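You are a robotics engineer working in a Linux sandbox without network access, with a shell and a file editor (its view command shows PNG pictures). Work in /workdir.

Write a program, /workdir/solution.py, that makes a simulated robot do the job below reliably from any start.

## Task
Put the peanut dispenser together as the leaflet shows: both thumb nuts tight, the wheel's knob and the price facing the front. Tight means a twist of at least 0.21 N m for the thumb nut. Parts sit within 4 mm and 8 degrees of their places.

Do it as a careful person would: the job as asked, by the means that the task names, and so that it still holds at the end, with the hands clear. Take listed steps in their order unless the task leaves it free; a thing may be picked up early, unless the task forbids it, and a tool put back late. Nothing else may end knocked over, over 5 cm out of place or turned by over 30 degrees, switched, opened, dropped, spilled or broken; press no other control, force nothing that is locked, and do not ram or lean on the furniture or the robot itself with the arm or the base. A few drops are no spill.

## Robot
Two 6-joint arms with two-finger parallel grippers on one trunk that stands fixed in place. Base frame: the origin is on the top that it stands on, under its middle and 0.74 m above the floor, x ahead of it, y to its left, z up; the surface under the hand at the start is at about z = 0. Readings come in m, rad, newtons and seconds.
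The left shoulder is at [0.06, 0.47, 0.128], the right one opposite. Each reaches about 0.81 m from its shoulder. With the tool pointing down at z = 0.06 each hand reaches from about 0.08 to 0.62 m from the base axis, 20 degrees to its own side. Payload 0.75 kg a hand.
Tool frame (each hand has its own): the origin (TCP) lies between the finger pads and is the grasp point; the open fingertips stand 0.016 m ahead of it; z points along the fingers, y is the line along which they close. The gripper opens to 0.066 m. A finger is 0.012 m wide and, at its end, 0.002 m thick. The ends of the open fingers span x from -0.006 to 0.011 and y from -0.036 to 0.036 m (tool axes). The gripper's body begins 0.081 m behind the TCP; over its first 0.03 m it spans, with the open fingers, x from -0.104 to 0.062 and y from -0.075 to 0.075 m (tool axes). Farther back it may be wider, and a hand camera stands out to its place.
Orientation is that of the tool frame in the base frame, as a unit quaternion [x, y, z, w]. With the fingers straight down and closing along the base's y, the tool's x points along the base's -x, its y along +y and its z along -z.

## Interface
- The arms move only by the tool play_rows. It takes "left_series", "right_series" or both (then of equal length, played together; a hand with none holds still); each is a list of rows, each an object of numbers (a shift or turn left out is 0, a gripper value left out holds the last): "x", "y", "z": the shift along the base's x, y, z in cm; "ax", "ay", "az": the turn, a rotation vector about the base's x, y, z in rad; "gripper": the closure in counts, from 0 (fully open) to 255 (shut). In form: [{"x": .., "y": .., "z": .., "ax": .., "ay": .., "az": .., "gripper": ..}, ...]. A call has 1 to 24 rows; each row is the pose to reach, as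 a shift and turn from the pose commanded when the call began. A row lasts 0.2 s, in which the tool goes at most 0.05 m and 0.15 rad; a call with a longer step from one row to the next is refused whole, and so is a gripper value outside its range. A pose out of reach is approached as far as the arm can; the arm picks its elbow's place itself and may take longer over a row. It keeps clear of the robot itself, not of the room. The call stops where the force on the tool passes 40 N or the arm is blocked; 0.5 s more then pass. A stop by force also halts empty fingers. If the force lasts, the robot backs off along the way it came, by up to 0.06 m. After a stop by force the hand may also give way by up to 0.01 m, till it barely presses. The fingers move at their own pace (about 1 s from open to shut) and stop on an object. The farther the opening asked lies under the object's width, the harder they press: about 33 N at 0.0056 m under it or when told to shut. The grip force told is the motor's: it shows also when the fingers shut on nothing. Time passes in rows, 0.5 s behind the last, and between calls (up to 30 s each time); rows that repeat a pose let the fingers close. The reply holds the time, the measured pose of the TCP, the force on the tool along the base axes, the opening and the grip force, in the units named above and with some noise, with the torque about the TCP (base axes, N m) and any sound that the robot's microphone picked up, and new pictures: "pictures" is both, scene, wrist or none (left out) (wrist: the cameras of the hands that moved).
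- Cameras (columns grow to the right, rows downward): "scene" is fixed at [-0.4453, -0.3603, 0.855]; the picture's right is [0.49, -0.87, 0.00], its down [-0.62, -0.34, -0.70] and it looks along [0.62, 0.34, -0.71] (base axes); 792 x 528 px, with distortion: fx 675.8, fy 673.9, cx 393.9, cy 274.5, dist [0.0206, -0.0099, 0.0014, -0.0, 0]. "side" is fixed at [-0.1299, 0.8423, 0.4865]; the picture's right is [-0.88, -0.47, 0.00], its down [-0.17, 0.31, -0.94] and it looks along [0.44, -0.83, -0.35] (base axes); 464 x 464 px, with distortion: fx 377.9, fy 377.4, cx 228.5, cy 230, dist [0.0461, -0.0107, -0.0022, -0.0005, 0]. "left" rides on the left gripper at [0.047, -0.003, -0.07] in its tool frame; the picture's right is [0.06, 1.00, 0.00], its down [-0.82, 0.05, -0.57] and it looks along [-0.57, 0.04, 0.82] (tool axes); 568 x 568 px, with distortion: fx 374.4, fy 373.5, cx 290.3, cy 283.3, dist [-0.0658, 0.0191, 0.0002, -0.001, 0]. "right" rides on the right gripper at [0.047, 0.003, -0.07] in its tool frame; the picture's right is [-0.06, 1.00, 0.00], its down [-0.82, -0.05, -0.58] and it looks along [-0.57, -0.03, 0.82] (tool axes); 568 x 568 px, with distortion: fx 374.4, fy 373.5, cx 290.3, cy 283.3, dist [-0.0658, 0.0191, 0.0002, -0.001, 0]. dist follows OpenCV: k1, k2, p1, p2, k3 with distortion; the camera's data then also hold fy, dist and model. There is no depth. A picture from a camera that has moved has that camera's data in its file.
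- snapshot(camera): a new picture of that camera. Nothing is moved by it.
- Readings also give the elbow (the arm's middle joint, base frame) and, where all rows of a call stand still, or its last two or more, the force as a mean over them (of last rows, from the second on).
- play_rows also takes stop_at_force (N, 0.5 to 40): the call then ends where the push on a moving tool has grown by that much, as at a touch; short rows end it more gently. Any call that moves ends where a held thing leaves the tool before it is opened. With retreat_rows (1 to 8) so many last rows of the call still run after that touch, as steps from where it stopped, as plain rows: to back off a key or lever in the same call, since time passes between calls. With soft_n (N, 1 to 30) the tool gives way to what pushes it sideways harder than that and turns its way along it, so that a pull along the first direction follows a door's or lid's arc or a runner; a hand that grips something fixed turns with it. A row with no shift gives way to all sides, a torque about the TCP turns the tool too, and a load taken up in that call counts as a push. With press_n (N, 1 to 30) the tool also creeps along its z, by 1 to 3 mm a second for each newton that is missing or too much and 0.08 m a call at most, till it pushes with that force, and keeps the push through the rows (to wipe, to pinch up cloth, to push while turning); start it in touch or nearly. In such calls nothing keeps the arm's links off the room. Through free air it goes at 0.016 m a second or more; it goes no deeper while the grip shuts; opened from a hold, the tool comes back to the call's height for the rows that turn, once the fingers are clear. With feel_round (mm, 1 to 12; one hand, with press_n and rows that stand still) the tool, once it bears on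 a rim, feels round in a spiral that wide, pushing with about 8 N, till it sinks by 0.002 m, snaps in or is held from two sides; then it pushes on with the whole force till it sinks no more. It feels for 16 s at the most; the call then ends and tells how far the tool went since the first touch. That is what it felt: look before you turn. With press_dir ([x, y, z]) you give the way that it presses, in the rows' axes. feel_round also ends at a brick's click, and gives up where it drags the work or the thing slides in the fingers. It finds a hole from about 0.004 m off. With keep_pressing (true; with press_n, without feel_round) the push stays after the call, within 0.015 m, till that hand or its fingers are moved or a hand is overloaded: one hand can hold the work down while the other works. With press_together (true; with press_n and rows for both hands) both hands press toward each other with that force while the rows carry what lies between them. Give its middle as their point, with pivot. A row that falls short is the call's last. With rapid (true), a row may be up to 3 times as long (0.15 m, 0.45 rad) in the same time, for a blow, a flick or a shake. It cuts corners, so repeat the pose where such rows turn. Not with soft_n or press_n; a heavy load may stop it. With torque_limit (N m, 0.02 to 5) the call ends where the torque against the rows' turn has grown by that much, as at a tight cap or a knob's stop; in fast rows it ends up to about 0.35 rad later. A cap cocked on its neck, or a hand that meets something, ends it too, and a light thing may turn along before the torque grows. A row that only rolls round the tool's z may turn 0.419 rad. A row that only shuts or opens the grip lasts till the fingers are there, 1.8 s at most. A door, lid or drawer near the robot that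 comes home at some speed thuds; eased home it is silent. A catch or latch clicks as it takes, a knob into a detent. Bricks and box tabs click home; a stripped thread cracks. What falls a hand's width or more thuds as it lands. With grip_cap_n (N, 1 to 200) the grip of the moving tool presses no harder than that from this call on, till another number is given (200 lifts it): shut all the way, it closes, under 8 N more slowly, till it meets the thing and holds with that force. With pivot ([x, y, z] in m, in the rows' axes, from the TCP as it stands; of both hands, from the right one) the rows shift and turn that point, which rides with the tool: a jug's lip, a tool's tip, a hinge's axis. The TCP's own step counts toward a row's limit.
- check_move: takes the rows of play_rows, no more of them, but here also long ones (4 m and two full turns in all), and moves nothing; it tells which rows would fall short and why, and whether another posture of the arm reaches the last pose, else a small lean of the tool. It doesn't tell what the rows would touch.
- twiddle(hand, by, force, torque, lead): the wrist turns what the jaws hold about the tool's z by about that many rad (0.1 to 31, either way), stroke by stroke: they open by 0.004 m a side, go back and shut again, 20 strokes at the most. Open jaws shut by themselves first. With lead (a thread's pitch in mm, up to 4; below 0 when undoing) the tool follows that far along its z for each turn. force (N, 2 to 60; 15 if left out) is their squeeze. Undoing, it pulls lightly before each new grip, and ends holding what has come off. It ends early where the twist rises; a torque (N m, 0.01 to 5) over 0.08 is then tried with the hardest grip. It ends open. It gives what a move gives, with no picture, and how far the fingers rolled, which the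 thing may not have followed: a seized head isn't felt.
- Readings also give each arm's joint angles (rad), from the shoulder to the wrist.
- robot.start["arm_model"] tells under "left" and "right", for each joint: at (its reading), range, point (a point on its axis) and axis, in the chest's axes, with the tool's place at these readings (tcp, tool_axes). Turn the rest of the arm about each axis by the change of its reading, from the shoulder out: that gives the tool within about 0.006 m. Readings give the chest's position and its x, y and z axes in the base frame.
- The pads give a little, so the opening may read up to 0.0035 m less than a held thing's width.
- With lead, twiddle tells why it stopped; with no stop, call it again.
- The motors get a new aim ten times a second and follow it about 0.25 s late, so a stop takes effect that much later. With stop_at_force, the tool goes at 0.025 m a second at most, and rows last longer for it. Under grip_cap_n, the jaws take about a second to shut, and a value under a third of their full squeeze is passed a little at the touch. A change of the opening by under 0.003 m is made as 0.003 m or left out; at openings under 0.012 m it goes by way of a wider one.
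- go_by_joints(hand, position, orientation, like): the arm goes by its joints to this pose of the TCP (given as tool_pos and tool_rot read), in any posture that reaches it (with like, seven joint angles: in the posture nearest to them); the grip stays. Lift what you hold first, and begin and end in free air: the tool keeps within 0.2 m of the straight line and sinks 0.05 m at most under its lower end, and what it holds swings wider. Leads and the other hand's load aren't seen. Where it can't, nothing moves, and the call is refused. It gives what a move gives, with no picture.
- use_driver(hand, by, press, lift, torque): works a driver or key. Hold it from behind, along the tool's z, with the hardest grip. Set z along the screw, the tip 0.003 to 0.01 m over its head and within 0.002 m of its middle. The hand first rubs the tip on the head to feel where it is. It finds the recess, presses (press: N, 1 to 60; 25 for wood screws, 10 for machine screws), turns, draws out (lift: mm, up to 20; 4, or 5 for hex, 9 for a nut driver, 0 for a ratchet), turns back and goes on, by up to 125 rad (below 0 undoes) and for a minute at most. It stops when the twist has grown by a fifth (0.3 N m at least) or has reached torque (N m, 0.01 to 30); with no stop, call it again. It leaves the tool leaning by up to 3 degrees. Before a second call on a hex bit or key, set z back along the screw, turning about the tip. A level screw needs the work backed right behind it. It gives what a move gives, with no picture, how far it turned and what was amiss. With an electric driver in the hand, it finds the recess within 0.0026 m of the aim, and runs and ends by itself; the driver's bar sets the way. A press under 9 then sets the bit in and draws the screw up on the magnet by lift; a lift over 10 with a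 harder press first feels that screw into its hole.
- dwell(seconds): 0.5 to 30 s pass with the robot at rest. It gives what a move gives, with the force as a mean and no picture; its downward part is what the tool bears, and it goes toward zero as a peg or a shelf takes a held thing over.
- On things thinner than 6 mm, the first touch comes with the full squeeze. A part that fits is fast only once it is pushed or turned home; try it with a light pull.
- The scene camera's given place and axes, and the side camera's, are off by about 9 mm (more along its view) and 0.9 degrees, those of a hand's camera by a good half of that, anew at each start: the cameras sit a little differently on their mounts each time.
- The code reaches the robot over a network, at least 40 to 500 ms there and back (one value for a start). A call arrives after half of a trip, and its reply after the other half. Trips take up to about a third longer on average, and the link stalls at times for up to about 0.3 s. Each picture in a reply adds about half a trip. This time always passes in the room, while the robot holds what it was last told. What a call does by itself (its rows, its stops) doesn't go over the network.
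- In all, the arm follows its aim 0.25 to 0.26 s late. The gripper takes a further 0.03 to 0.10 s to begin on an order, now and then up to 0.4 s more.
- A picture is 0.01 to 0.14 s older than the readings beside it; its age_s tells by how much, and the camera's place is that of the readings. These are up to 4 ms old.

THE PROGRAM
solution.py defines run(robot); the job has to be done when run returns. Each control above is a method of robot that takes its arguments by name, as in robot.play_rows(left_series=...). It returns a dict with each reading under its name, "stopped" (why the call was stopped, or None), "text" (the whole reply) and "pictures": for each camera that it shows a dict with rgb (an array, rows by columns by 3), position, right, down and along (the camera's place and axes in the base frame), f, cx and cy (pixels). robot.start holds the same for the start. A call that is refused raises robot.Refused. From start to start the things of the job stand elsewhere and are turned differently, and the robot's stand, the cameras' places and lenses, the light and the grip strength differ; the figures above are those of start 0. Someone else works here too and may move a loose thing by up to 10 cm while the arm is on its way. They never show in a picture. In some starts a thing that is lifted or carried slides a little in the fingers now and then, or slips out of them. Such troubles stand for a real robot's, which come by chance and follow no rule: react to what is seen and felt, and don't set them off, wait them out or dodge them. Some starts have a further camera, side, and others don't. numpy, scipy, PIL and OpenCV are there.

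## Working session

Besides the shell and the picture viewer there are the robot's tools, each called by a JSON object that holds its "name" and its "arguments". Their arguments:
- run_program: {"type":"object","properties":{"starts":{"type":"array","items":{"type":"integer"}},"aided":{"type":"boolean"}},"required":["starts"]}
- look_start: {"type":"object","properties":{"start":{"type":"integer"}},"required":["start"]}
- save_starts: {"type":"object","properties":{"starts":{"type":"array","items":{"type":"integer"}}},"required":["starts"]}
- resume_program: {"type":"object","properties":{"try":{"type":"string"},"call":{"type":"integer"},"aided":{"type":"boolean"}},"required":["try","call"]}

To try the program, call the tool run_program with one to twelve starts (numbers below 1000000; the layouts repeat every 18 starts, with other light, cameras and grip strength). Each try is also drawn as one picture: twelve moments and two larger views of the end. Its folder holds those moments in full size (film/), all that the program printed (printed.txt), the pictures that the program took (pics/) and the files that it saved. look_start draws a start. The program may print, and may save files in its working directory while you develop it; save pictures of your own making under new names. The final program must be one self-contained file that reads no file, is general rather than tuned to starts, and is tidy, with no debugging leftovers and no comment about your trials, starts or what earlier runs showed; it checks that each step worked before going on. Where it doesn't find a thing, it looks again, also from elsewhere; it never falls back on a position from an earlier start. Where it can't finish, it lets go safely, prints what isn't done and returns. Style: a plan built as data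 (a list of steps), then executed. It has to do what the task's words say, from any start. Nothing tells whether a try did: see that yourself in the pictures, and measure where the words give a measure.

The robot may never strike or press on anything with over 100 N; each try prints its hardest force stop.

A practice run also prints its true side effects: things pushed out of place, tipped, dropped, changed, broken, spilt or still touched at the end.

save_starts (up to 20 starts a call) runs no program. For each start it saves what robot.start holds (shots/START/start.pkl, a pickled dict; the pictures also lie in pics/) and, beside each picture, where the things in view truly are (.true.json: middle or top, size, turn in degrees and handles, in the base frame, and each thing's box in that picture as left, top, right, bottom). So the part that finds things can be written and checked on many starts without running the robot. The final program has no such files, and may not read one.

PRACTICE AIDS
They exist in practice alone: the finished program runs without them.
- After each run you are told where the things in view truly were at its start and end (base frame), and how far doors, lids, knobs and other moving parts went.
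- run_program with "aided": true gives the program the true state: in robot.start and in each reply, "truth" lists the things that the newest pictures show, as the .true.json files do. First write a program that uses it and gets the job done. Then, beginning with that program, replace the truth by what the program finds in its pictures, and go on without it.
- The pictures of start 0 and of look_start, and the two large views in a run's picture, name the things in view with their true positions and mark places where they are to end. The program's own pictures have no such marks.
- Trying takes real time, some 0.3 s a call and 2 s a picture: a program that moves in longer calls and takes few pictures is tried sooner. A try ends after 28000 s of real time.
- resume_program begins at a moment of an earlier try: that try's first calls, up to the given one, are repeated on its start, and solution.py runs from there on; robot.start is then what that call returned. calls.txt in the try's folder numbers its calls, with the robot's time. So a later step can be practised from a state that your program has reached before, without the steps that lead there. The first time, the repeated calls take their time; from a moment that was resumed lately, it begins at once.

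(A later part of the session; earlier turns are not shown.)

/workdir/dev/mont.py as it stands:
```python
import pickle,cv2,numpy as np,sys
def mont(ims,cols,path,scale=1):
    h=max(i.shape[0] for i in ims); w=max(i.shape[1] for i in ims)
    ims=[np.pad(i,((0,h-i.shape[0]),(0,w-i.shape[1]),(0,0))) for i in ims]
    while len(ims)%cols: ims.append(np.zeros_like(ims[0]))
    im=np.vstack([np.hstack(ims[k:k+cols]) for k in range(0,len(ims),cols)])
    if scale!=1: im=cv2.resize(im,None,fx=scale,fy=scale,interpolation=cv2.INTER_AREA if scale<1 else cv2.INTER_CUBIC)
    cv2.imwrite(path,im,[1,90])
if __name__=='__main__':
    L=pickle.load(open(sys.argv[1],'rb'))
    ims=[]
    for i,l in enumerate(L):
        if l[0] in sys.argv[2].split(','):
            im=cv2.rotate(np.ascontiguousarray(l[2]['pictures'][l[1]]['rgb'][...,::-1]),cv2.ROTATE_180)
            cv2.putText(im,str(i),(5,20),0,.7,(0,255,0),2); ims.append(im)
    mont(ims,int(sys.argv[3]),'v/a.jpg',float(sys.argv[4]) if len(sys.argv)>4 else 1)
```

View /workdir/v/a.jpg

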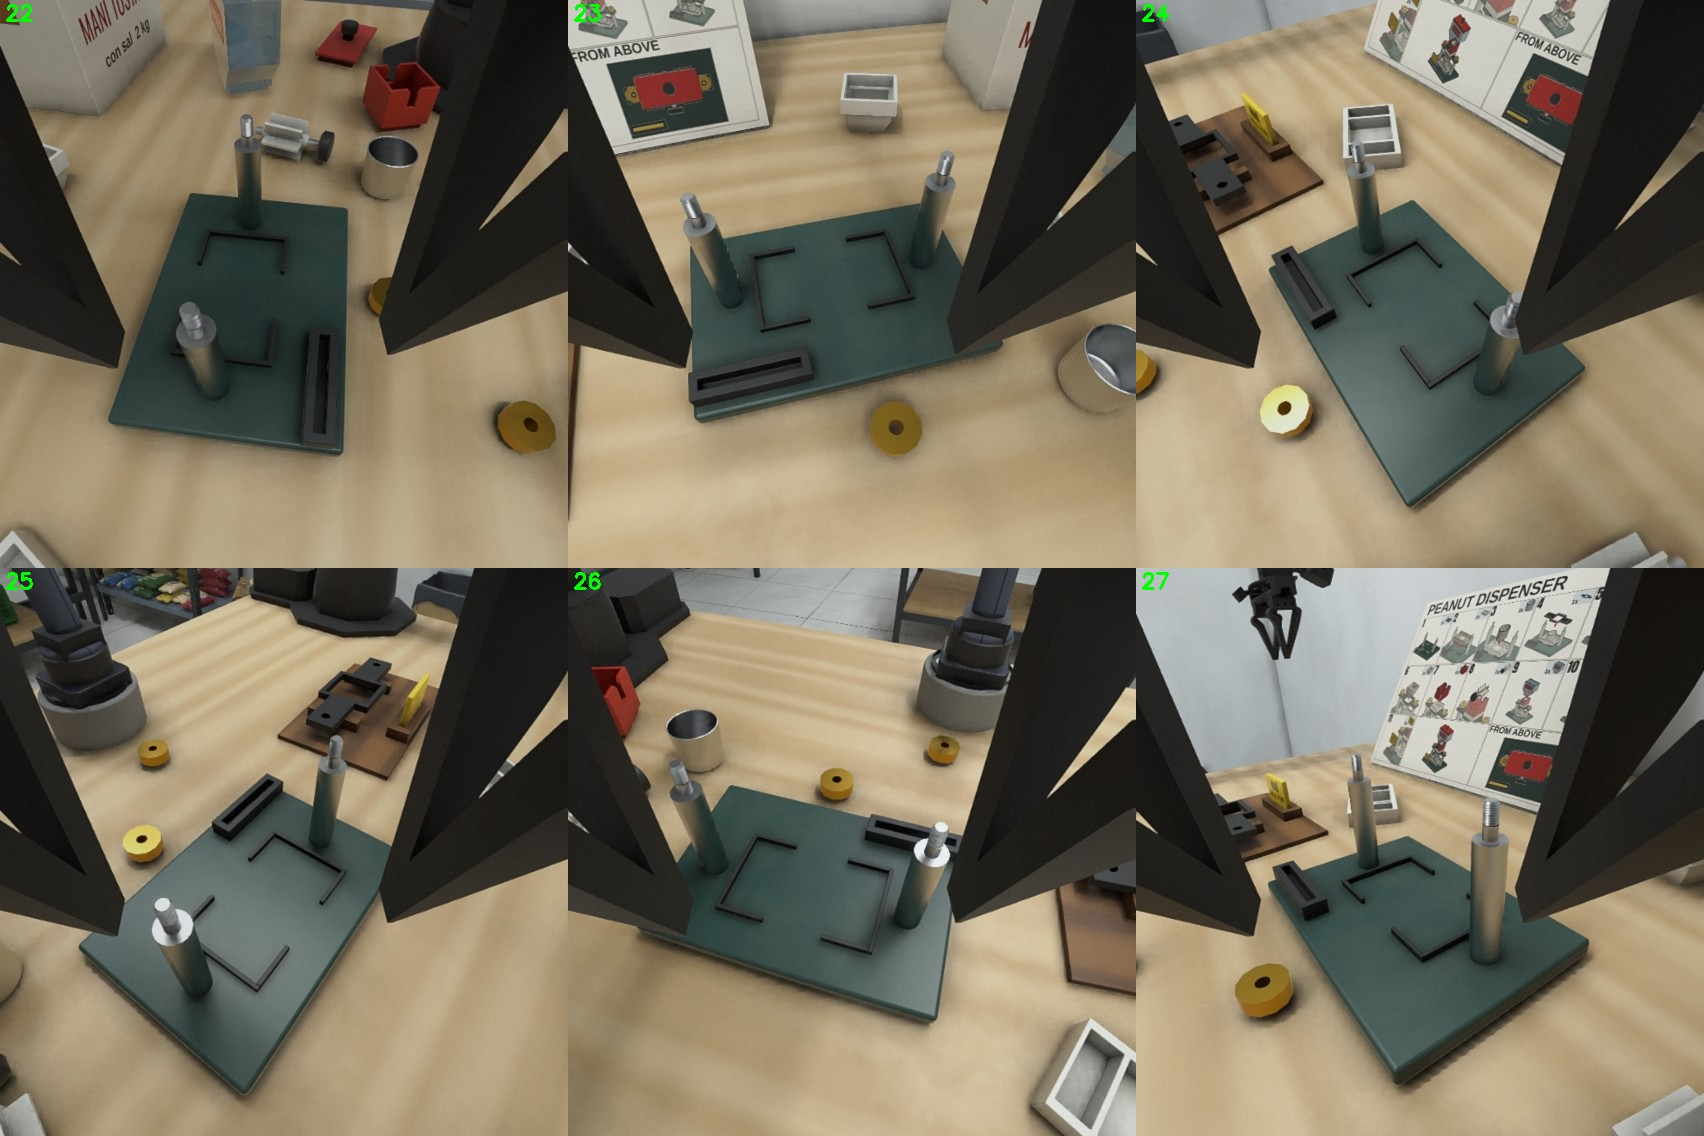

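```bash
cd /workdir; sed -n 50,66p runs/004_start2/printed.txt | cut -c1-130; python3 - <<'EOF'
import pickle,cv2,numpy as np,sys
sys.path.insert(0,'dev')
from mont import mont
L=pickle.load(open('runs/004_start2/log.pkl','rb'))
print([(i,l[0]) for i,l in enumerate(L)])
def g(i,c=None):
    l=L[i];im=cv2.rotate(np.ascontiguousarray(l[2]['pictures'][l[1]]['rgb'][...,::-1]),cv2.ROTATE_180)
    cv2.putText(im,str(i),(5,20),0,.7,(0,255,0),2);return im
mont([g(i) for i in (1,4,7,8,10,14,15,18,21)],3,'v/a.jpg')
mont([g(i) for i in (28,34,36,40,41,44,47,48,51)],3,'v/b.jpg')
EOF
```

```text
right to [ 0.158 -0.304  0.086] err mm [ 0.5 -0.4  5.4] deg [-0.9  0.1  0.1] F [0.4, 0.8, 5.1] w 0.0659 t 280.5
right to [ 0.117 -0.334  0.086] err mm [0.3 0.1 5.3] deg [-0.4 -1.   0.2] F [-0.4, 0.6, 4.5] w 0.0659 t 286.8
right to [ 0.131 -0.384  0.086] err mm [ 0.2  0.3 17.3] deg [ 0.6 -0.7  0.2] F [-0.9, 0.3, 4.6] w 0.0659 t 292.7
right to [ 0.182 -0.388  0.086] err mm [-0.6 -1.4 16.3] deg [0.5 0.5 0.1] F [1.0, -0.5, 4.8] w 0.0659 t 299.4
right to [ 0.203 -0.341  0.086] err mm [ 0.5 -0.  17.7] deg [-0.3  1.2 -0. ] F [0.9, 0.3, 4.7] w 0.0659 t 305.7
right to [ 0.117 -0.4    0.061] err mm [-1.2 -2.1 51.3] deg [ 0.2 -0.5  0.3] F [1.7, 1.7, 4.6] w 0.0659 t 313.6
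right to [ 0.264 -0.27   0.093] err mm [ 0.9 -0.2 52.2] deg [ 0.4 -0.6  0. ] F [1.2, 0.9, 4.9] w 0.0659 t 319.5
right to [ 0.271 -0.222  0.078] err mm [-1.  -0.2 52.1] deg [-1.2  0.1  0. ] F [0.9, 1.3, 3.3] w 0.0659 t 327.6
right to [ 0.227 -0.248  0.078] err mm [-1.2 -0.6 52.4] deg [-0.7 -0.7  0. ] F [-0.2, -0.1, 4.5] w 0.0659 t 334.0
right to [ 0.235 -0.298  0.078] err mm [-1.7 -0.8 52.6] deg [ 0.3 -0.5 -0. ] F [0.8, 0.9, 4.5] w 0.0659 t 340.3
right to [ 0.286 -0.308  0.078] err mm [-1.  -0.2 52.4] deg [ 0.6  0.6 -0.2] F [0.9, 0.4, 4.4] w 0.0659 t 346.6
right to [ 0.312 -0.264  0.078] err mm [-0.2 -0.4 52.1] deg [-0.4  1.  -0.2] F [0.9, 1.4, 3.2] w 0.0659 t 353.0
right to [ 0.22  -0.314  0.053] err mm [-0.7 -1.3 51.9] deg [ 0.6 -0.5  0.1] F [0.4, -1.9, 4.6] w 0.0659 t 361.3
right to [ 0.334 -0.402  0.18 ] err mm [-1.9  0.4 48.2] deg [-0.  -0.4  0.1] F [-8.0, -2.7, -3.0] w 0.0659 t 367.2
right to [ 0.383 -0.342  0.156] err mm [ 1.5 -0.7 46.3] deg [-1.1  1.7  0.2] F [8.6, 2.9, 3.0] w 0.0659 t 374.7
right to [ 0.299 -0.34   0.156] err mm [ 0.3 -0.3 49.3] deg [-1.4  0.3 -0.2] F [6.7, 4.6, 4.2] w 0.0659 t 380.2
right to [ 0.269 -0.419  0.156] err mm [ 0.3 -0.5 50.6] deg [ 0.1 -0.1 -0.4] F [5.1, 1.7, 3.5] w 0.0659 t 385.7
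[(0, 'start'), (1, 'dish'), (2, 'dish'), (3, 'dish'), (4, 'dish'), (5, 'dish'), (6, 'dish'), (7, 'dish'), (8, 'bridge'), (9, 'bridge'), (10, 'bridge'), (11, 'bridge'), (12, 'bridge'), (13, 'bridge'), (14, 'bridge'), (15, 'plate'), (16, 'plate'), (17, 'plate'), (18, 'plate'), (19, 'plate'), (20, 'plate'), (21, 'plate'), (22, 'foot'), (23, 'foot'), (24, 'foot'), (25, 'foot'), (26, 'foot'), (27, 'foot'), (28, 'cup'), (29, 'cup'), (30, 'cup'), (31, 'cup'), (32, 'cup'), (33, 'cup'), (34, 'cup'), (35, 'spout'), (36, 'spout'), (37, 'spout'), (38, 'spout'), (39, 'spout'), (40, 'spout'), (41, 'housing'), (42, 'housing'), (43, 'housing'), (44, 'housing'), (45, 'housing'), (46, 'housing'), (47, 'housing'), (48, 'wheel'), (49, 'wheel'), (50, 'wheel'), (51, 'wheel'), (52, 'wheel'), (53, 'wheel'), (54, 'wheel'), (55, 'hopper'), (56, 'hopper'), (57, 'hopper'), (58, 'hopper'), (59, 'hopper'), (60, 'hopper'), (61, 'hopper'), (62, 'lid'), (63, 'lid'), (64, 'lid'), (65, 'lid'), (66, 'lid'), (67, 'lid'), (68, 'lid'), (69, 'nut2'), (70, 'nut2'), (71, 'nut2'), (72, 'nut2'), (73, 'nut2'), (74, 'nut2'), (75, 'nut2')]
```

View /workdir/v/a.jpg

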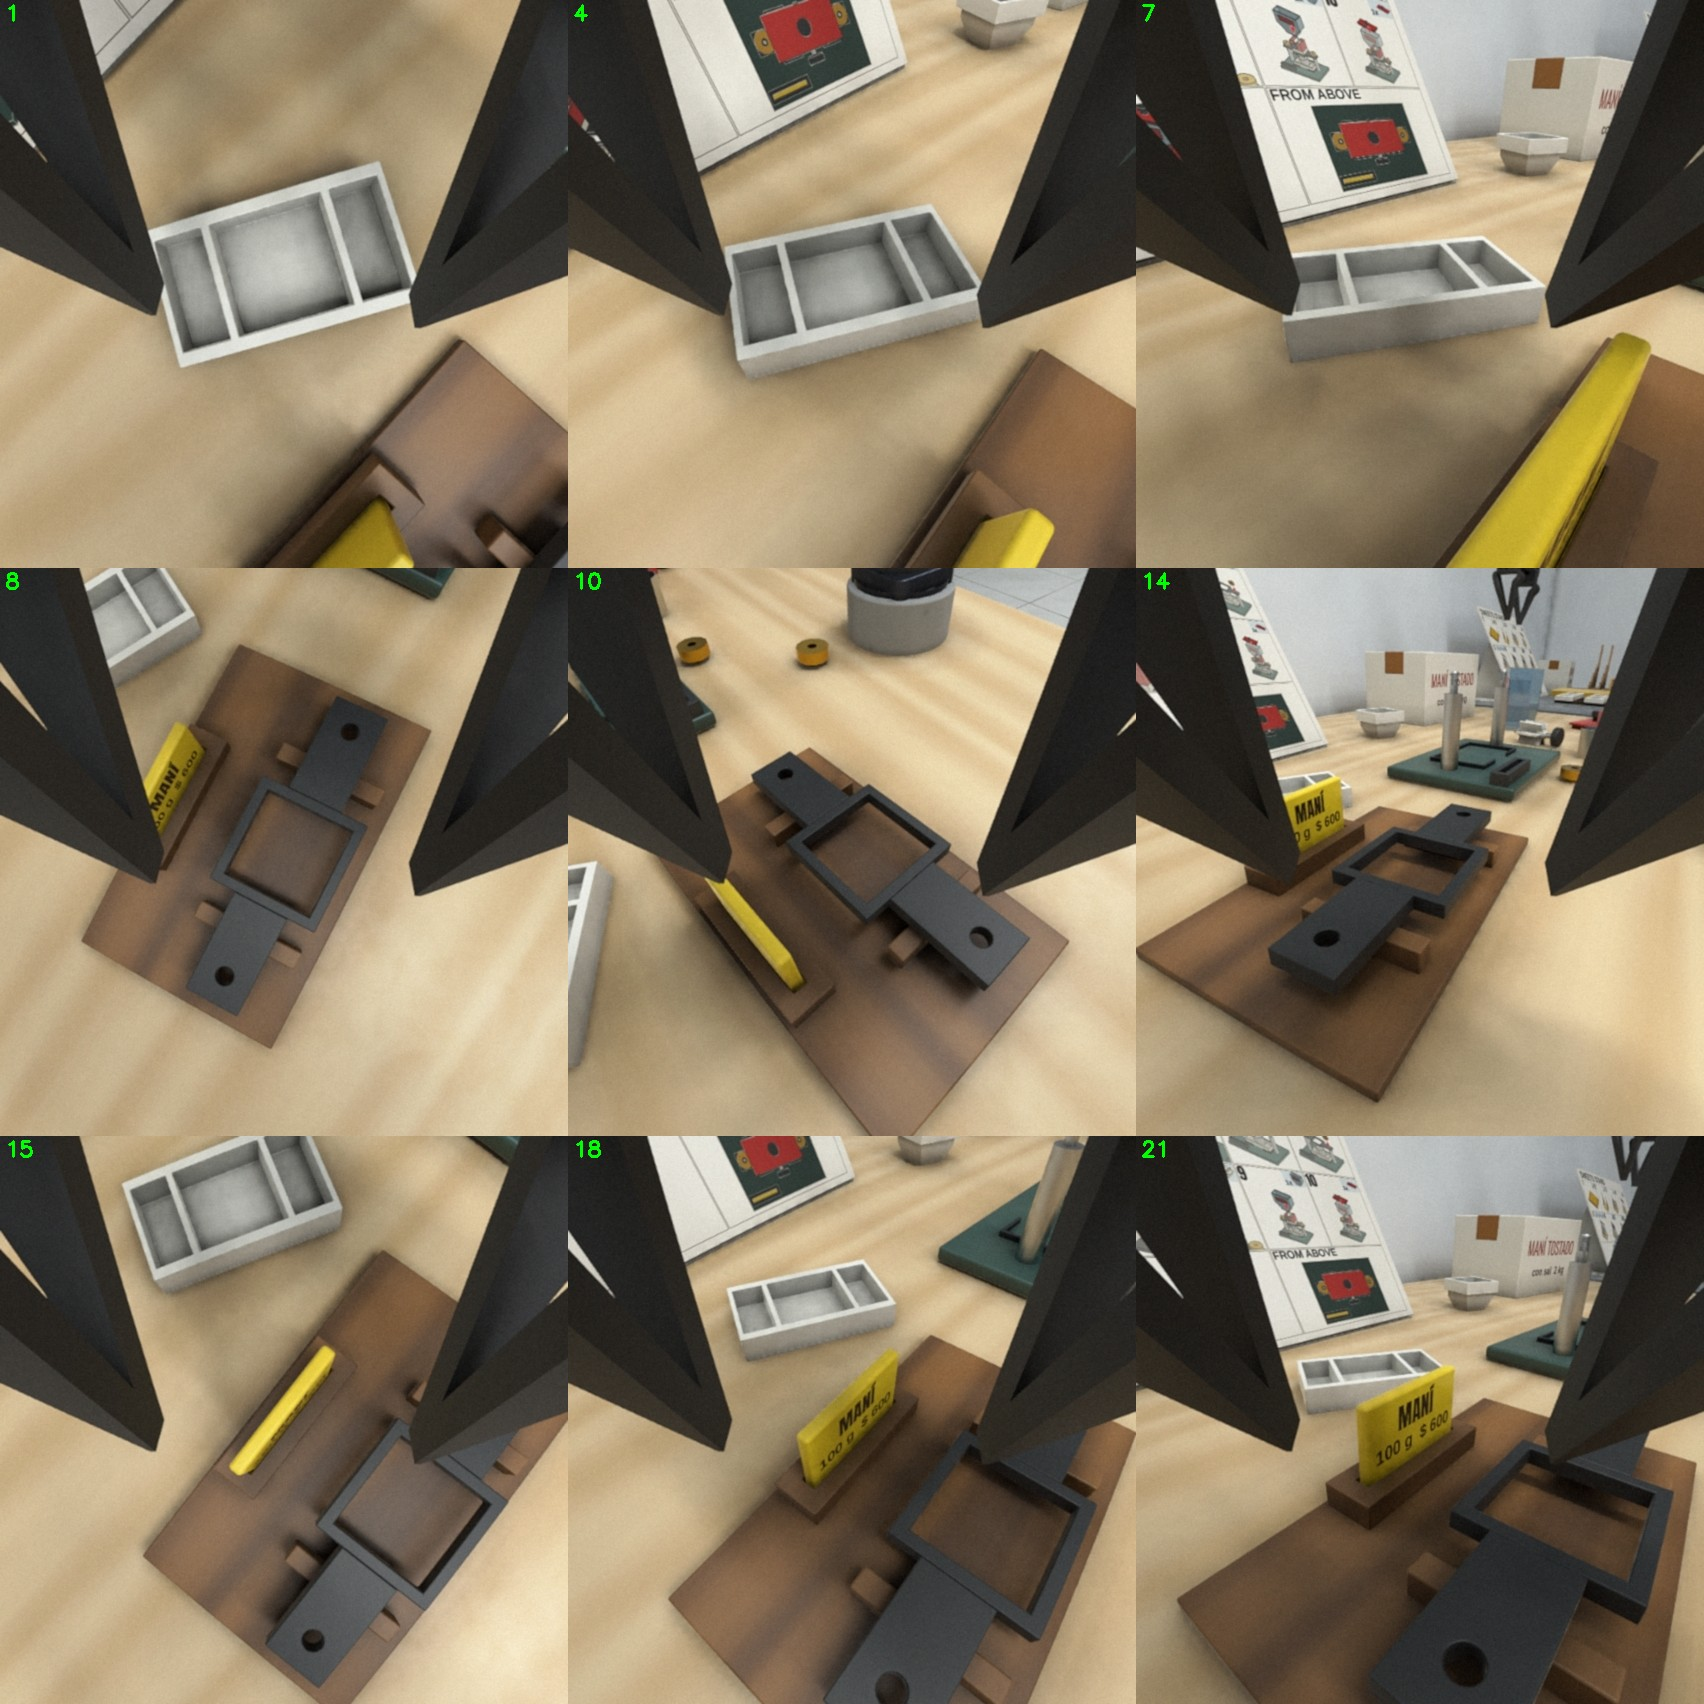

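View /workdir/v/b.jpg

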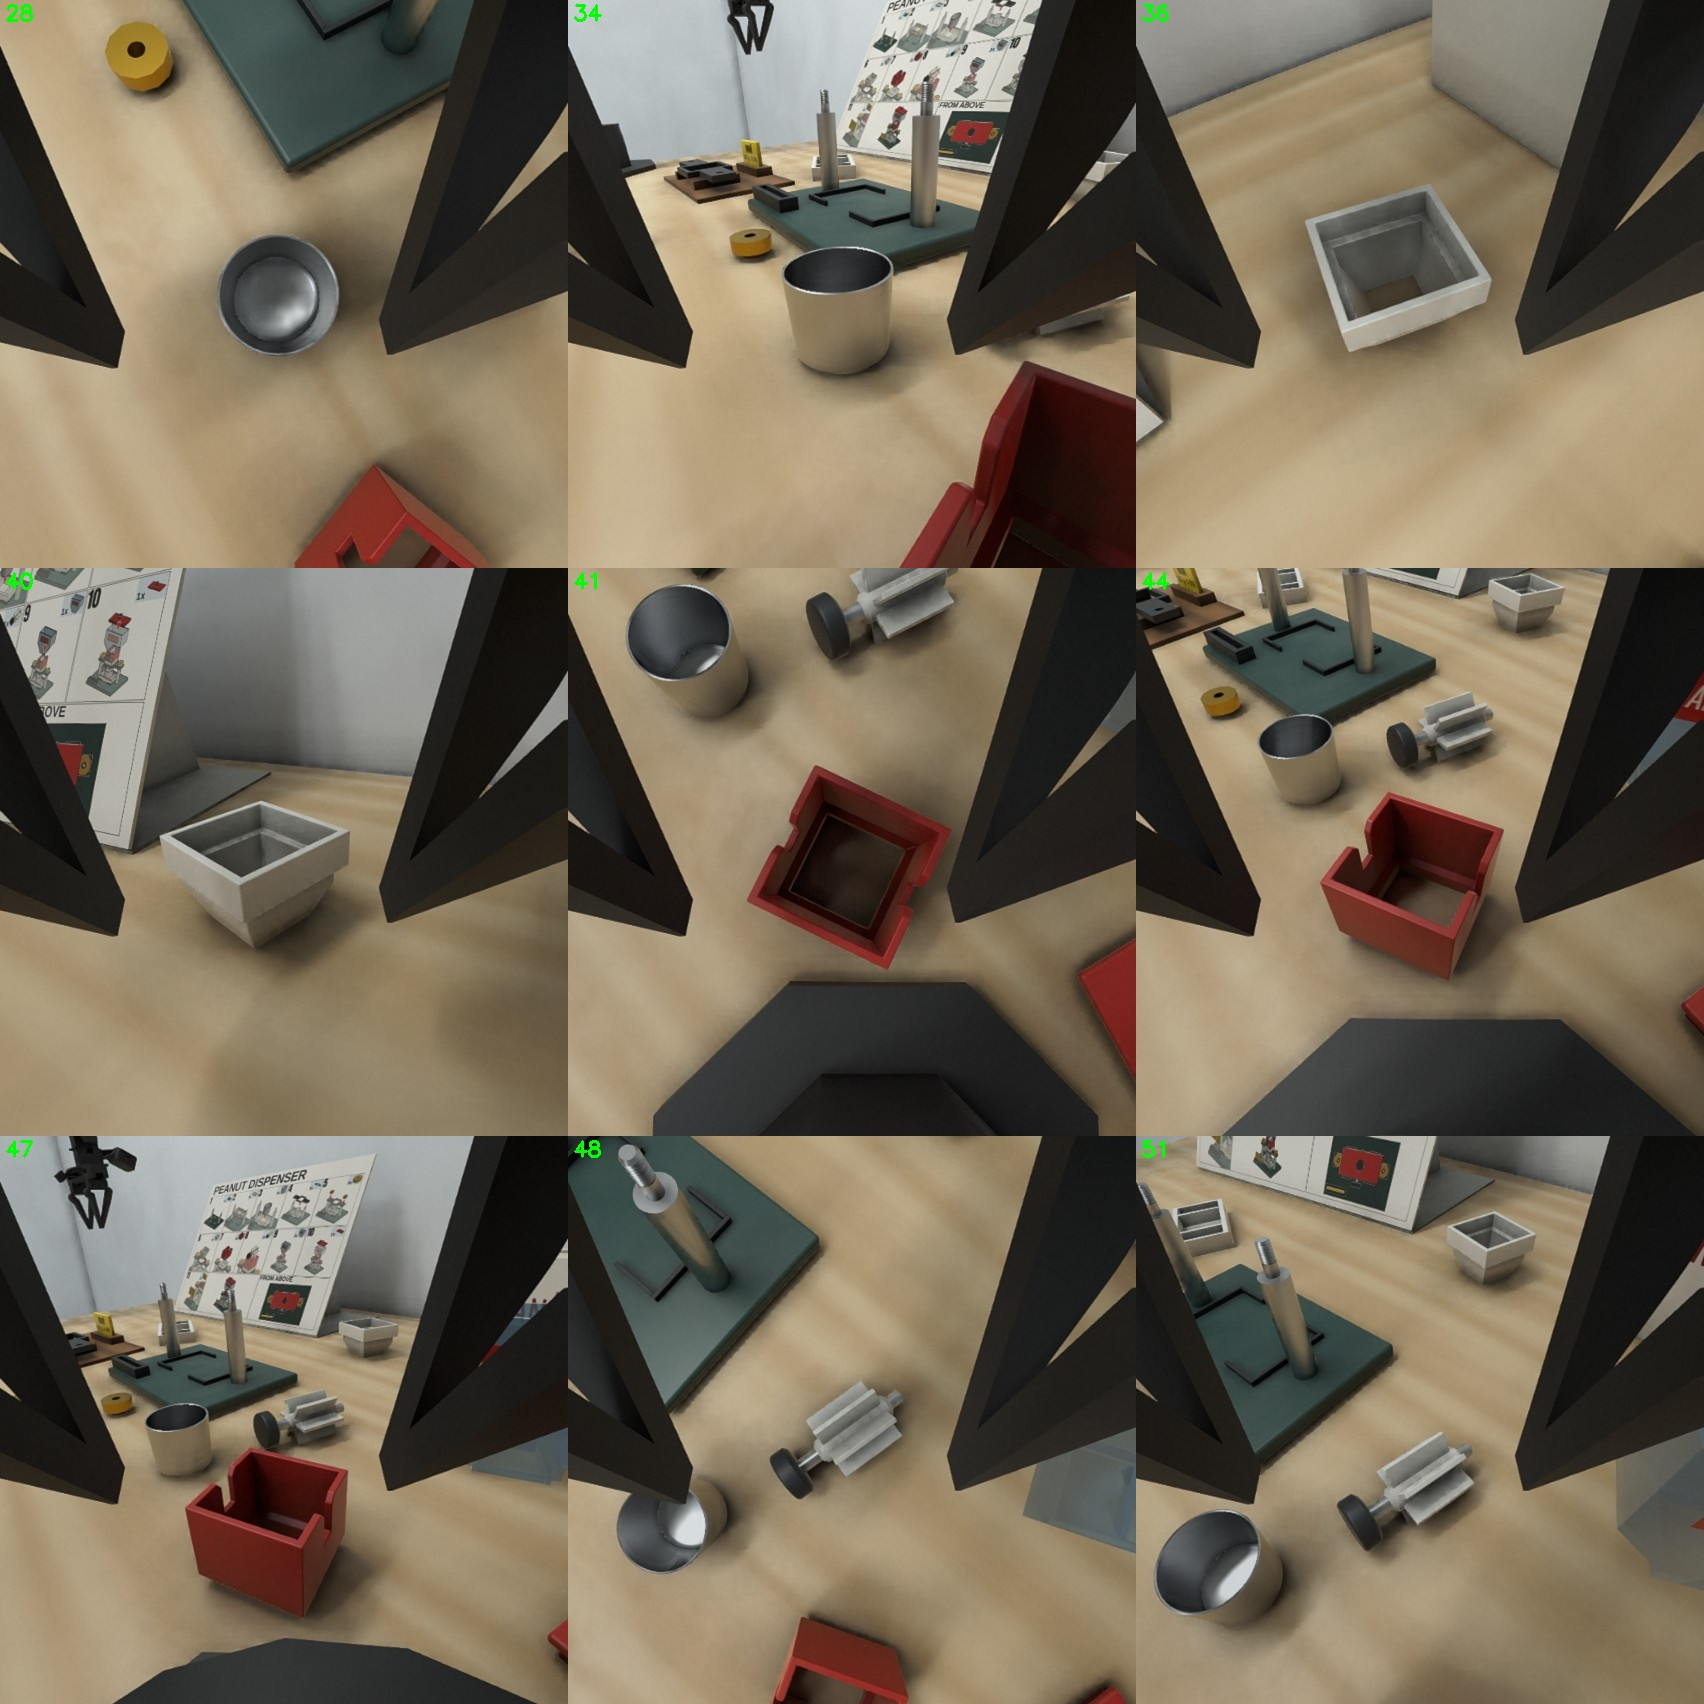

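```bash
cd /workdir; python3 - <<'EOF'
import pickle,cv2,numpy as np,sys
sys.path.insert(0,'dev')
from mont import mont
L=pickle.load(open('runs/004_start2/log.pkl','rb'))
def g(i,c=None):
    l=L[i];im=cv2.rotate(np.ascontiguousarray(l[2]['pictures'][l[1]]['rgb'][...,::-1]),cv2.ROTATE_180)
    cv2.putText(im,str(i),(5,20),0,.7,(0,255,0),2);return im
mont([g(i) for i in (55,56,57,58,61,62,65,68,75)],3,'v/a.jpg')
for i in (44,47): print([x for x in L[i][3]['text'].split('\n') if not x.startswith(('left_','right_','chest'))])
EOF
```

```text
['time_s: 292.7', "right hand out of reach, approached as far as the arm can: row 3 (row 3: the arm would meet the robot's body; short by 0.012 m and 0.0 rad)", "right joints allow a turn about the tool's z of: [1.047, -0.349]"]
['time_s: 313.6', "right hand out of reach, approached as far as the arm can: row 3 (row 3: the arm would meet the robot's body; short by 0.036 m and 0.0 rad)", "right joints allow a turn about the tool's z of: [0.0, -0.175]"]
```

View /workdir/v/a.jpg

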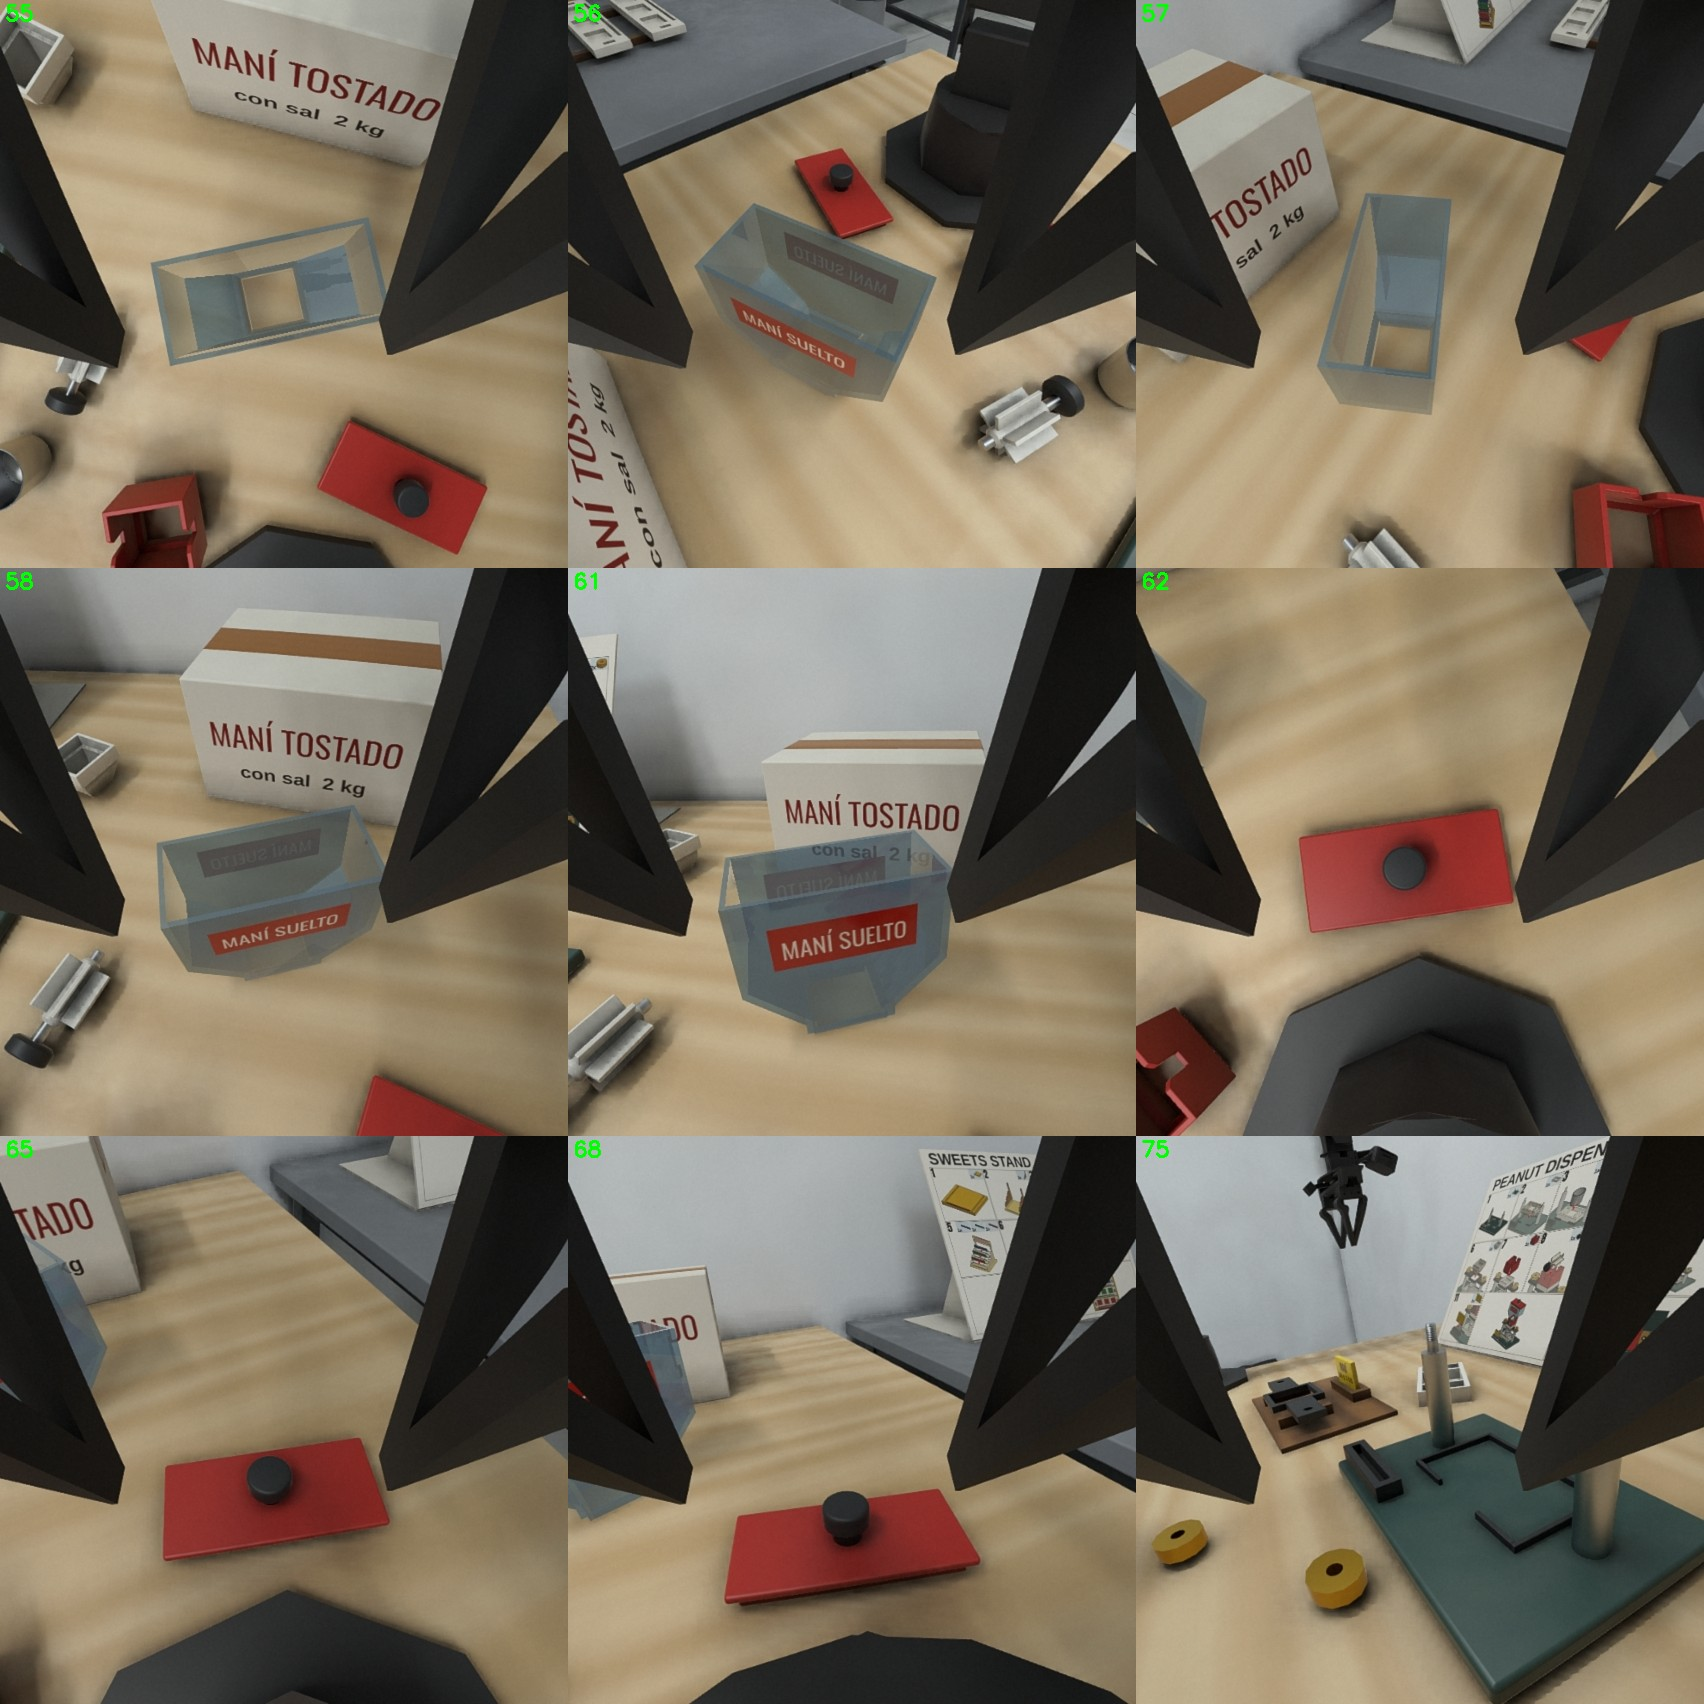

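```bash
cd /workdir; cat > dev/vis0.py <<'EOF'
import numpy as np, cv2, pickle
from scipy.spatial import ConvexHull
from scipy.spatial.transform import Rotation
def pose(p=(0,0,0),R=None):
    T=np.eye(4); T[:3,3]=p
    if R is not None: T[:3,:3]=R
    return T
def rot(v): return cv2.Rodrigues(np.asarray(v,float))[0]
def rotvec(R): return Rotation.from_matrix(R[:3,:3]).as_rotvec()
def flat(x,y,z=0,yaw=0): return pose((x,y,z),rot((0,0,yaw)))
def inv(T): return pose(-T[:3,:3].T@T[:3,3],T[:3,:3].T)
def apply(T,P): return P@T[:3,:3].T+T[:3,3]
def twist(d): return pose(d[:3],rot(d[3:]))
def box(x0,x1,y0,y1,z0,z1): return np.array([(x,y,z) for x in(x0,x1) for y in(y0,y1) for z in(z0,z1)],float)
def ring(r,z,x=0,y=0,n=24,a0=0):
    a=np.arange(n)*2*np.pi/n+a0
    return np.c_[x+r*np.cos(a),y+r*np.sin(a),np.full(n,float(z))]
def rod(r,z0,z1,x=0,y=0,n=24,r1=None): return np.r_[ring(r,z0,x,y,n),ring(r1 or r,z1,x,y,n)]
def rect(a,b,z): return np.array([(a,b,z),(-a,b,z),(-a,-b,z),(a,-b,z)],float)
def tube(a0,b0,z0,a1,b1,z1,t,t1=None):
    t1=t if t1 is None else t1
    L=[rect(a0,b0,z0),rect(a0-t,b0-t,z0),rect(a1,b1,z1),rect(a1-t1,b1-t1,z1)]
    return [np.concatenate([r[[i,i-1]] for r in L]) for i in range(4)]
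class Shape:
    def __init__(s,solids,marks=(),step=1.5,clear=False):
        s.solids=solids; s.marks=list(marks); s.clear=clear
        s.planes=[]; rows=[]; off=0
        for V in solids:
            H=ConvexHull(V); E=H.equations
            _,first=np.unique(np.round(E,4)+0.,axis=0,return_index=True); s.planes.append(E[first])
            for f,nb in enumerate(H.neighbors):
                for k,g in enumerate(nb):
                    if g>f and E[f,:3]@E[g,:3]<0.9995:
                        i,j=np.delete(H.simplices[f],k); n=max(1,int(np.linalg.norm(V[i]-V[j])/step))
                        rows+=[(off+i,off+j,(m+.5)/n,*E[f,:3],*E[g,:3]) for m in range(n)]
            off+=len(V)
        rows=np.array(rows); s.V=np.concatenate(list(solids)+s.marks)
        s.idx=rows[:,:3]; P,T=s.points(s.V,s.idx); n1,n2=rows[:,3:6],rows[:,6:9]
        u=n1+n2; u/=np.linalg.norm(u,axis=1,keepdims=True); v=np.cross(T,u)
        a=(np.arange(12)+.27)*np.pi/6
        cnt=sum(s.inside(P+.2*(np.cos(b)*u+np.sin(b)*v)).astype(int) for b in a)
        smooth=(n1*n2).sum(1)>0.94
        keep=np.where(smooth,~s.inside(P+.2*u),(cnt!=6)&(cnt<11))
        s.idx=s.idx[keep]; s.n1,s.n2,s.smooth=n1[keep],n2[keep],smooth[keep]
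        ex=[]
        for M in s.marks:
            for i in range(len(M)):
                j=(i+1)%len(M); n=max(1,int(np.linalg.norm(M[i]-M[j])/step)); ex+=[(off+i,off+j,(m+.5)/n) for m in range(n)]
            off+=len(M)
        if ex:
            s.idx=np.r_[s.idx,ex]; z=np.zeros((len(ex),3)); s.n1=np.r_[s.n1,z]; s.n2=np.r_[s.n2,z]; s.smooth=np.r_[s.smooth,np.zeros(len(ex),bool)]
        s.P,s.T=s.points(s.V,s.idx)
    @staticmethod
    def points(V,idx):
        a,b=V[idx[:,0].astype(int)],V[idx[:,1].astype(int)]
        return a+(b-a)*idx[:,2:3],(b-a)/np.linalg.norm(b-a,axis=1,keepdims=True)
    def inside(s,P): return np.any([(P@E[:,:3].T+E[:,3]).max(1)<1e-6 for E in s.planes],0)
    def hides(s,P,eye,grow=-0.05):
        out=np.zeros(len(P),bool)
        for E in s.planes:
            a=P@E[:,:3].T+E[:,3]-grow; b=eye@E[:,:3].T+E[:,3]-grow
            with np.errstate(all='ignore'): t=a/(a-b)
            lo=np.where(a>0,np.where(b>0,2,t),0).max(1); hi=np.where((a<=0)&(b>0),t,1).min(1)
            out|=lo<hi
        return out
    def visible(s,eye):
        d=eye-s.P; f1,f2=(d*s.n1).sum(1),(d*s.n2).sum(1)
        i=np.flatnonzero(~s.smooth|(f1*f2<0))
        if s.clear: return i
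        dd=d[i]/np.linalg.norm(d[i],axis=1,keepdims=True)
        return i[~s.hides(s.P[i]+dd*.3,eye)]
class Pic:
    def __init__(s,d):
        s.rgb=d['rgb']; s.f=np.array([d['f'],d['fy']]); s.c=np.array([d['cx'],d['cy']]); s.k=np.array(d['dist'],float)
        R=np.c_[d['right'],d['down'],d['along']]; U,_,Vt=np.linalg.svd(R)
        s.T=pose(np.array(d['position'])*1000,U@Vt)
        s.img=np.sqrt(s.rgb.astype(np.float32)+10)*16
        s.size=np.array(s.rgb.shape[1::-1]); s.mask=np.zeros(s.rgb.shape[:2],bool)
    def project(s,P):
        x=P[...,:2]/np.maximum(P[...,2:],1); r2=np.minimum((x*x).sum(-1,keepdims=True),2.); k=s.k
        xy=x[...,:1]*x[...,1:]
        y=x*(1+k[0]*r2+k[1]*r2*r2)+2*k[[2,3]]*xy+k[[3,2]]*(r2+2*x*x)
        return y*s.f+s.c
    def ray(s,uv):
        K=np.array([[s.f[0],0,s.c[0]],[0,s.f[1],s.c[1]],[0,0,1]])
        x=cv2.undistortPointsIter(np.array(uv,float).reshape(-1,1,2),K,s.k,None,None,(3,20,1e-9)).reshape(-1,2)
        return np.c_[x,np.ones(len(x))]
    def sample(s,uv):
        uv=uv.astype(np.float32); return cv2.remap(s.img,uv[...,0],uv[...,1],cv2.INTER_LINEAR,borderMode=cv2.BORDER_REPLICATE)
    def free(s,uv):
        ok=((uv>3)&(uv<s.size-4)).all(-1); i=np.clip(uv,0,s.size-1).astype(int)
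        return ok&~s.mask[i[...,1],i[...,0]]
def edges(pic,sh,T):
    i=sh.visible(inv(T)[:3,3]); P=apply(T,sh.P[i]); uv=pic.project(P)
    t=pic.project(P+sh.T[i]@T[:3,:3].T*.5)-uv; L=np.linalg.norm(t,axis=1)
    ok=pic.free(uv)&(L>0.15*pic.f[0]/P[:,2])&(P[:,2]>15)
    t=t[ok]/L[ok,None]
    return i[ok],uv[ok],np.c_[-t[:,1],t[:,0]]
def profile(pic,uv,n,R):
    d=np.arange(-R-1,R+1.1,.5); t=np.c_[n[:,1],-n[:,0]]
    q=uv[:,None]+d[None,:,None]*n[:,None]
    I=sum(pic.sample(q+o*t[:,None]) for o in(-2,-1,0,1,2))/5
    g=np.linalg.norm(I[:,4:]-I[:,:-4]+I[:,3:-1]-I[:,1:-3],axis=2)/3
    return d[2:-2],g
def match(pic,uv,n,sig):
    d,g=profile(pic,uv,n,int(np.ceil(sig*2.5))+1)
    c=g[:,1:-1]; peak=(c>=g[:,:-2])&(c>g[:,2:])
    w=peak*c*c/(c*c+25)*np.exp(-.5*(d[1:-1]/sig)**2); k=w.argmax(1); r=np.arange(len(k))
    a,b,e=g[r,k],g[r,k+1],g[r,k+2]
    off=d[k+1]+.25*(a-e)/np.minimum(a-2*b+e,-1e-6)
    return off,np.where(w[r,k]>0,b*b/(b*b+25),0)
def fit(pic,sh,T,sigs=(6,4,3,2,1.5,1,1)):
    for sig in sigs:
        i,uv,n=edges(pic,sh,T)
        if len(i)<10: return T,0
        off,w=match(pic,uv,n,sig); tgt=uv+off[:,None]*n
        for it in range(3):
            P=apply(T,sh.P[i]); r=((tgt-pic.project(P))*n).sum(1)
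            a=np.c_[n,-(n*P[:,:2]).sum(1)/P[:,2]]*pic.f[0]/P[:,2:]@T[:3,:3]
            J=np.c_[a,np.cross(sh.P[i],a)]; W=w/(1+(r/(.5*sig))**2)
            T=T@twist(np.linalg.solve(J.T@(J*W[:,None])+np.diag([.01]*3+[30]*3),J.T@(W*r)))
    return T,float((w*np.exp(-.5*(r/.8)**2)).mean())
def coarse(pic,sh,T,R=40,rolls=(-4,-2,0,2,4),scales=(.94,.97,1,1.03,1.06)):
    B=cv2.GaussianBlur(pic.img,(0,0),1.); gx=cv2.Sobel(B,-1,1,0)/8; gy=cv2.Sobel(B,-1,0,1)/8; M=[]
    for a in np.arange(8)*np.pi/8:
        g=np.linalg.norm(gx*np.cos(a)+gy*np.sin(a),axis=2); h=np.linalg.norm(gy*np.cos(a)-gx*np.sin(a),axis=2)
        g=np.maximum(g-h,0); M.append(np.pad(cv2.GaussianBlur((g/(g+4)*~pic.mask).astype(np.float32),(0,0),1),R))
    best=(-1,)
    for ro in rolls:
        for sc in scales:
            T2=T@flat(0,0,0,np.radians(ro)); T2[:3,3]*=sc
            i,uv,n=edges(pic,sh,T2); k=np.round(np.arctan2(n[:,1],n[:,0])*8/np.pi).astype(int)%8; S=0
            st=max(1,len(i)//300)
            for (u,v),kk in zip(np.round(uv[::st]).astype(int),k[::st]): S=S+M[kk][v:v+2*R+1,u:u+2*R+1]
            S=S/len(k[::st]); j=np.unravel_index(S.argmax(),S.shape)
            if S[j]>best[0]: best=(S[j],T2,np.array(j[::-1])-R)
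    _,T2,d=best; c=apply(T2,sh.P.mean(0)); a=c/np.linalg.norm(c); b=pic.ray(pic.project(c)+d)[0]; b/=np.linalg.norm(b)
    return pose(R=rot(np.cross(a,b)))@T2
def draw(pic,items,z=2,crop=True,size=None):
    im=cv2.resize(np.ascontiguousarray(pic.rgb[...,::-1]),None,fx=z,fy=z,interpolation=cv2.INTER_CUBIC); A=[]
    im=(255*(im/255.)**.7).astype(np.uint8)
    for sh,T in items:
        i,uv,n=edges(pic,sh,T); A.append(uv)
        for u in uv: cv2.circle(im,tuple(np.round(((u+.5)*z-.5)*16).astype(int).tolist()),12,(255,0,255),-1,cv2.LINE_AA,4)
    if crop:
        A=np.concatenate(A); a=np.maximum((A.min(0)-15)*z,0).astype(int); b=((A.max(0)+15)*z).astype(int); im=im[a[1]:b[1],a[0]:b[0]]
    return cv2.rotate(im,cv2.ROTATE_180)
def darkmask(pic):
    m=(cv2.GaussianBlur(pic.rgb,(0,0),1.5).max(2)<62).astype(np.uint8); return m
EOF
cat > dev/fing0.py <<'EOF'
import sys; sys.path.insert(0,'dev')
from vis0 import *
from mont import mont
L=pickle.load(open('runs/004_start2/log.pkl','rb'))
out=[]
for h in('left','right'):
    A=np.array([l[2]['pictures'][h]['rgb'] for l in L[1:] if l[1]==h]).astype(float)
    m=np.percentile(A,70,axis=0); cv2.imwrite(f'v/fmask_{h}.png',cv2.dilate((m.max(2)<75).astype(np.uint8)*255,np.ones((9,9),np.uint8)))
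    out.append((255*(m[...,::-1]/255)**.5).astype(np.uint8))
mont(out,2,'v/a.jpg',1.4)
EOF
python3 dev/fing0.py
```

```text
(no output)
```

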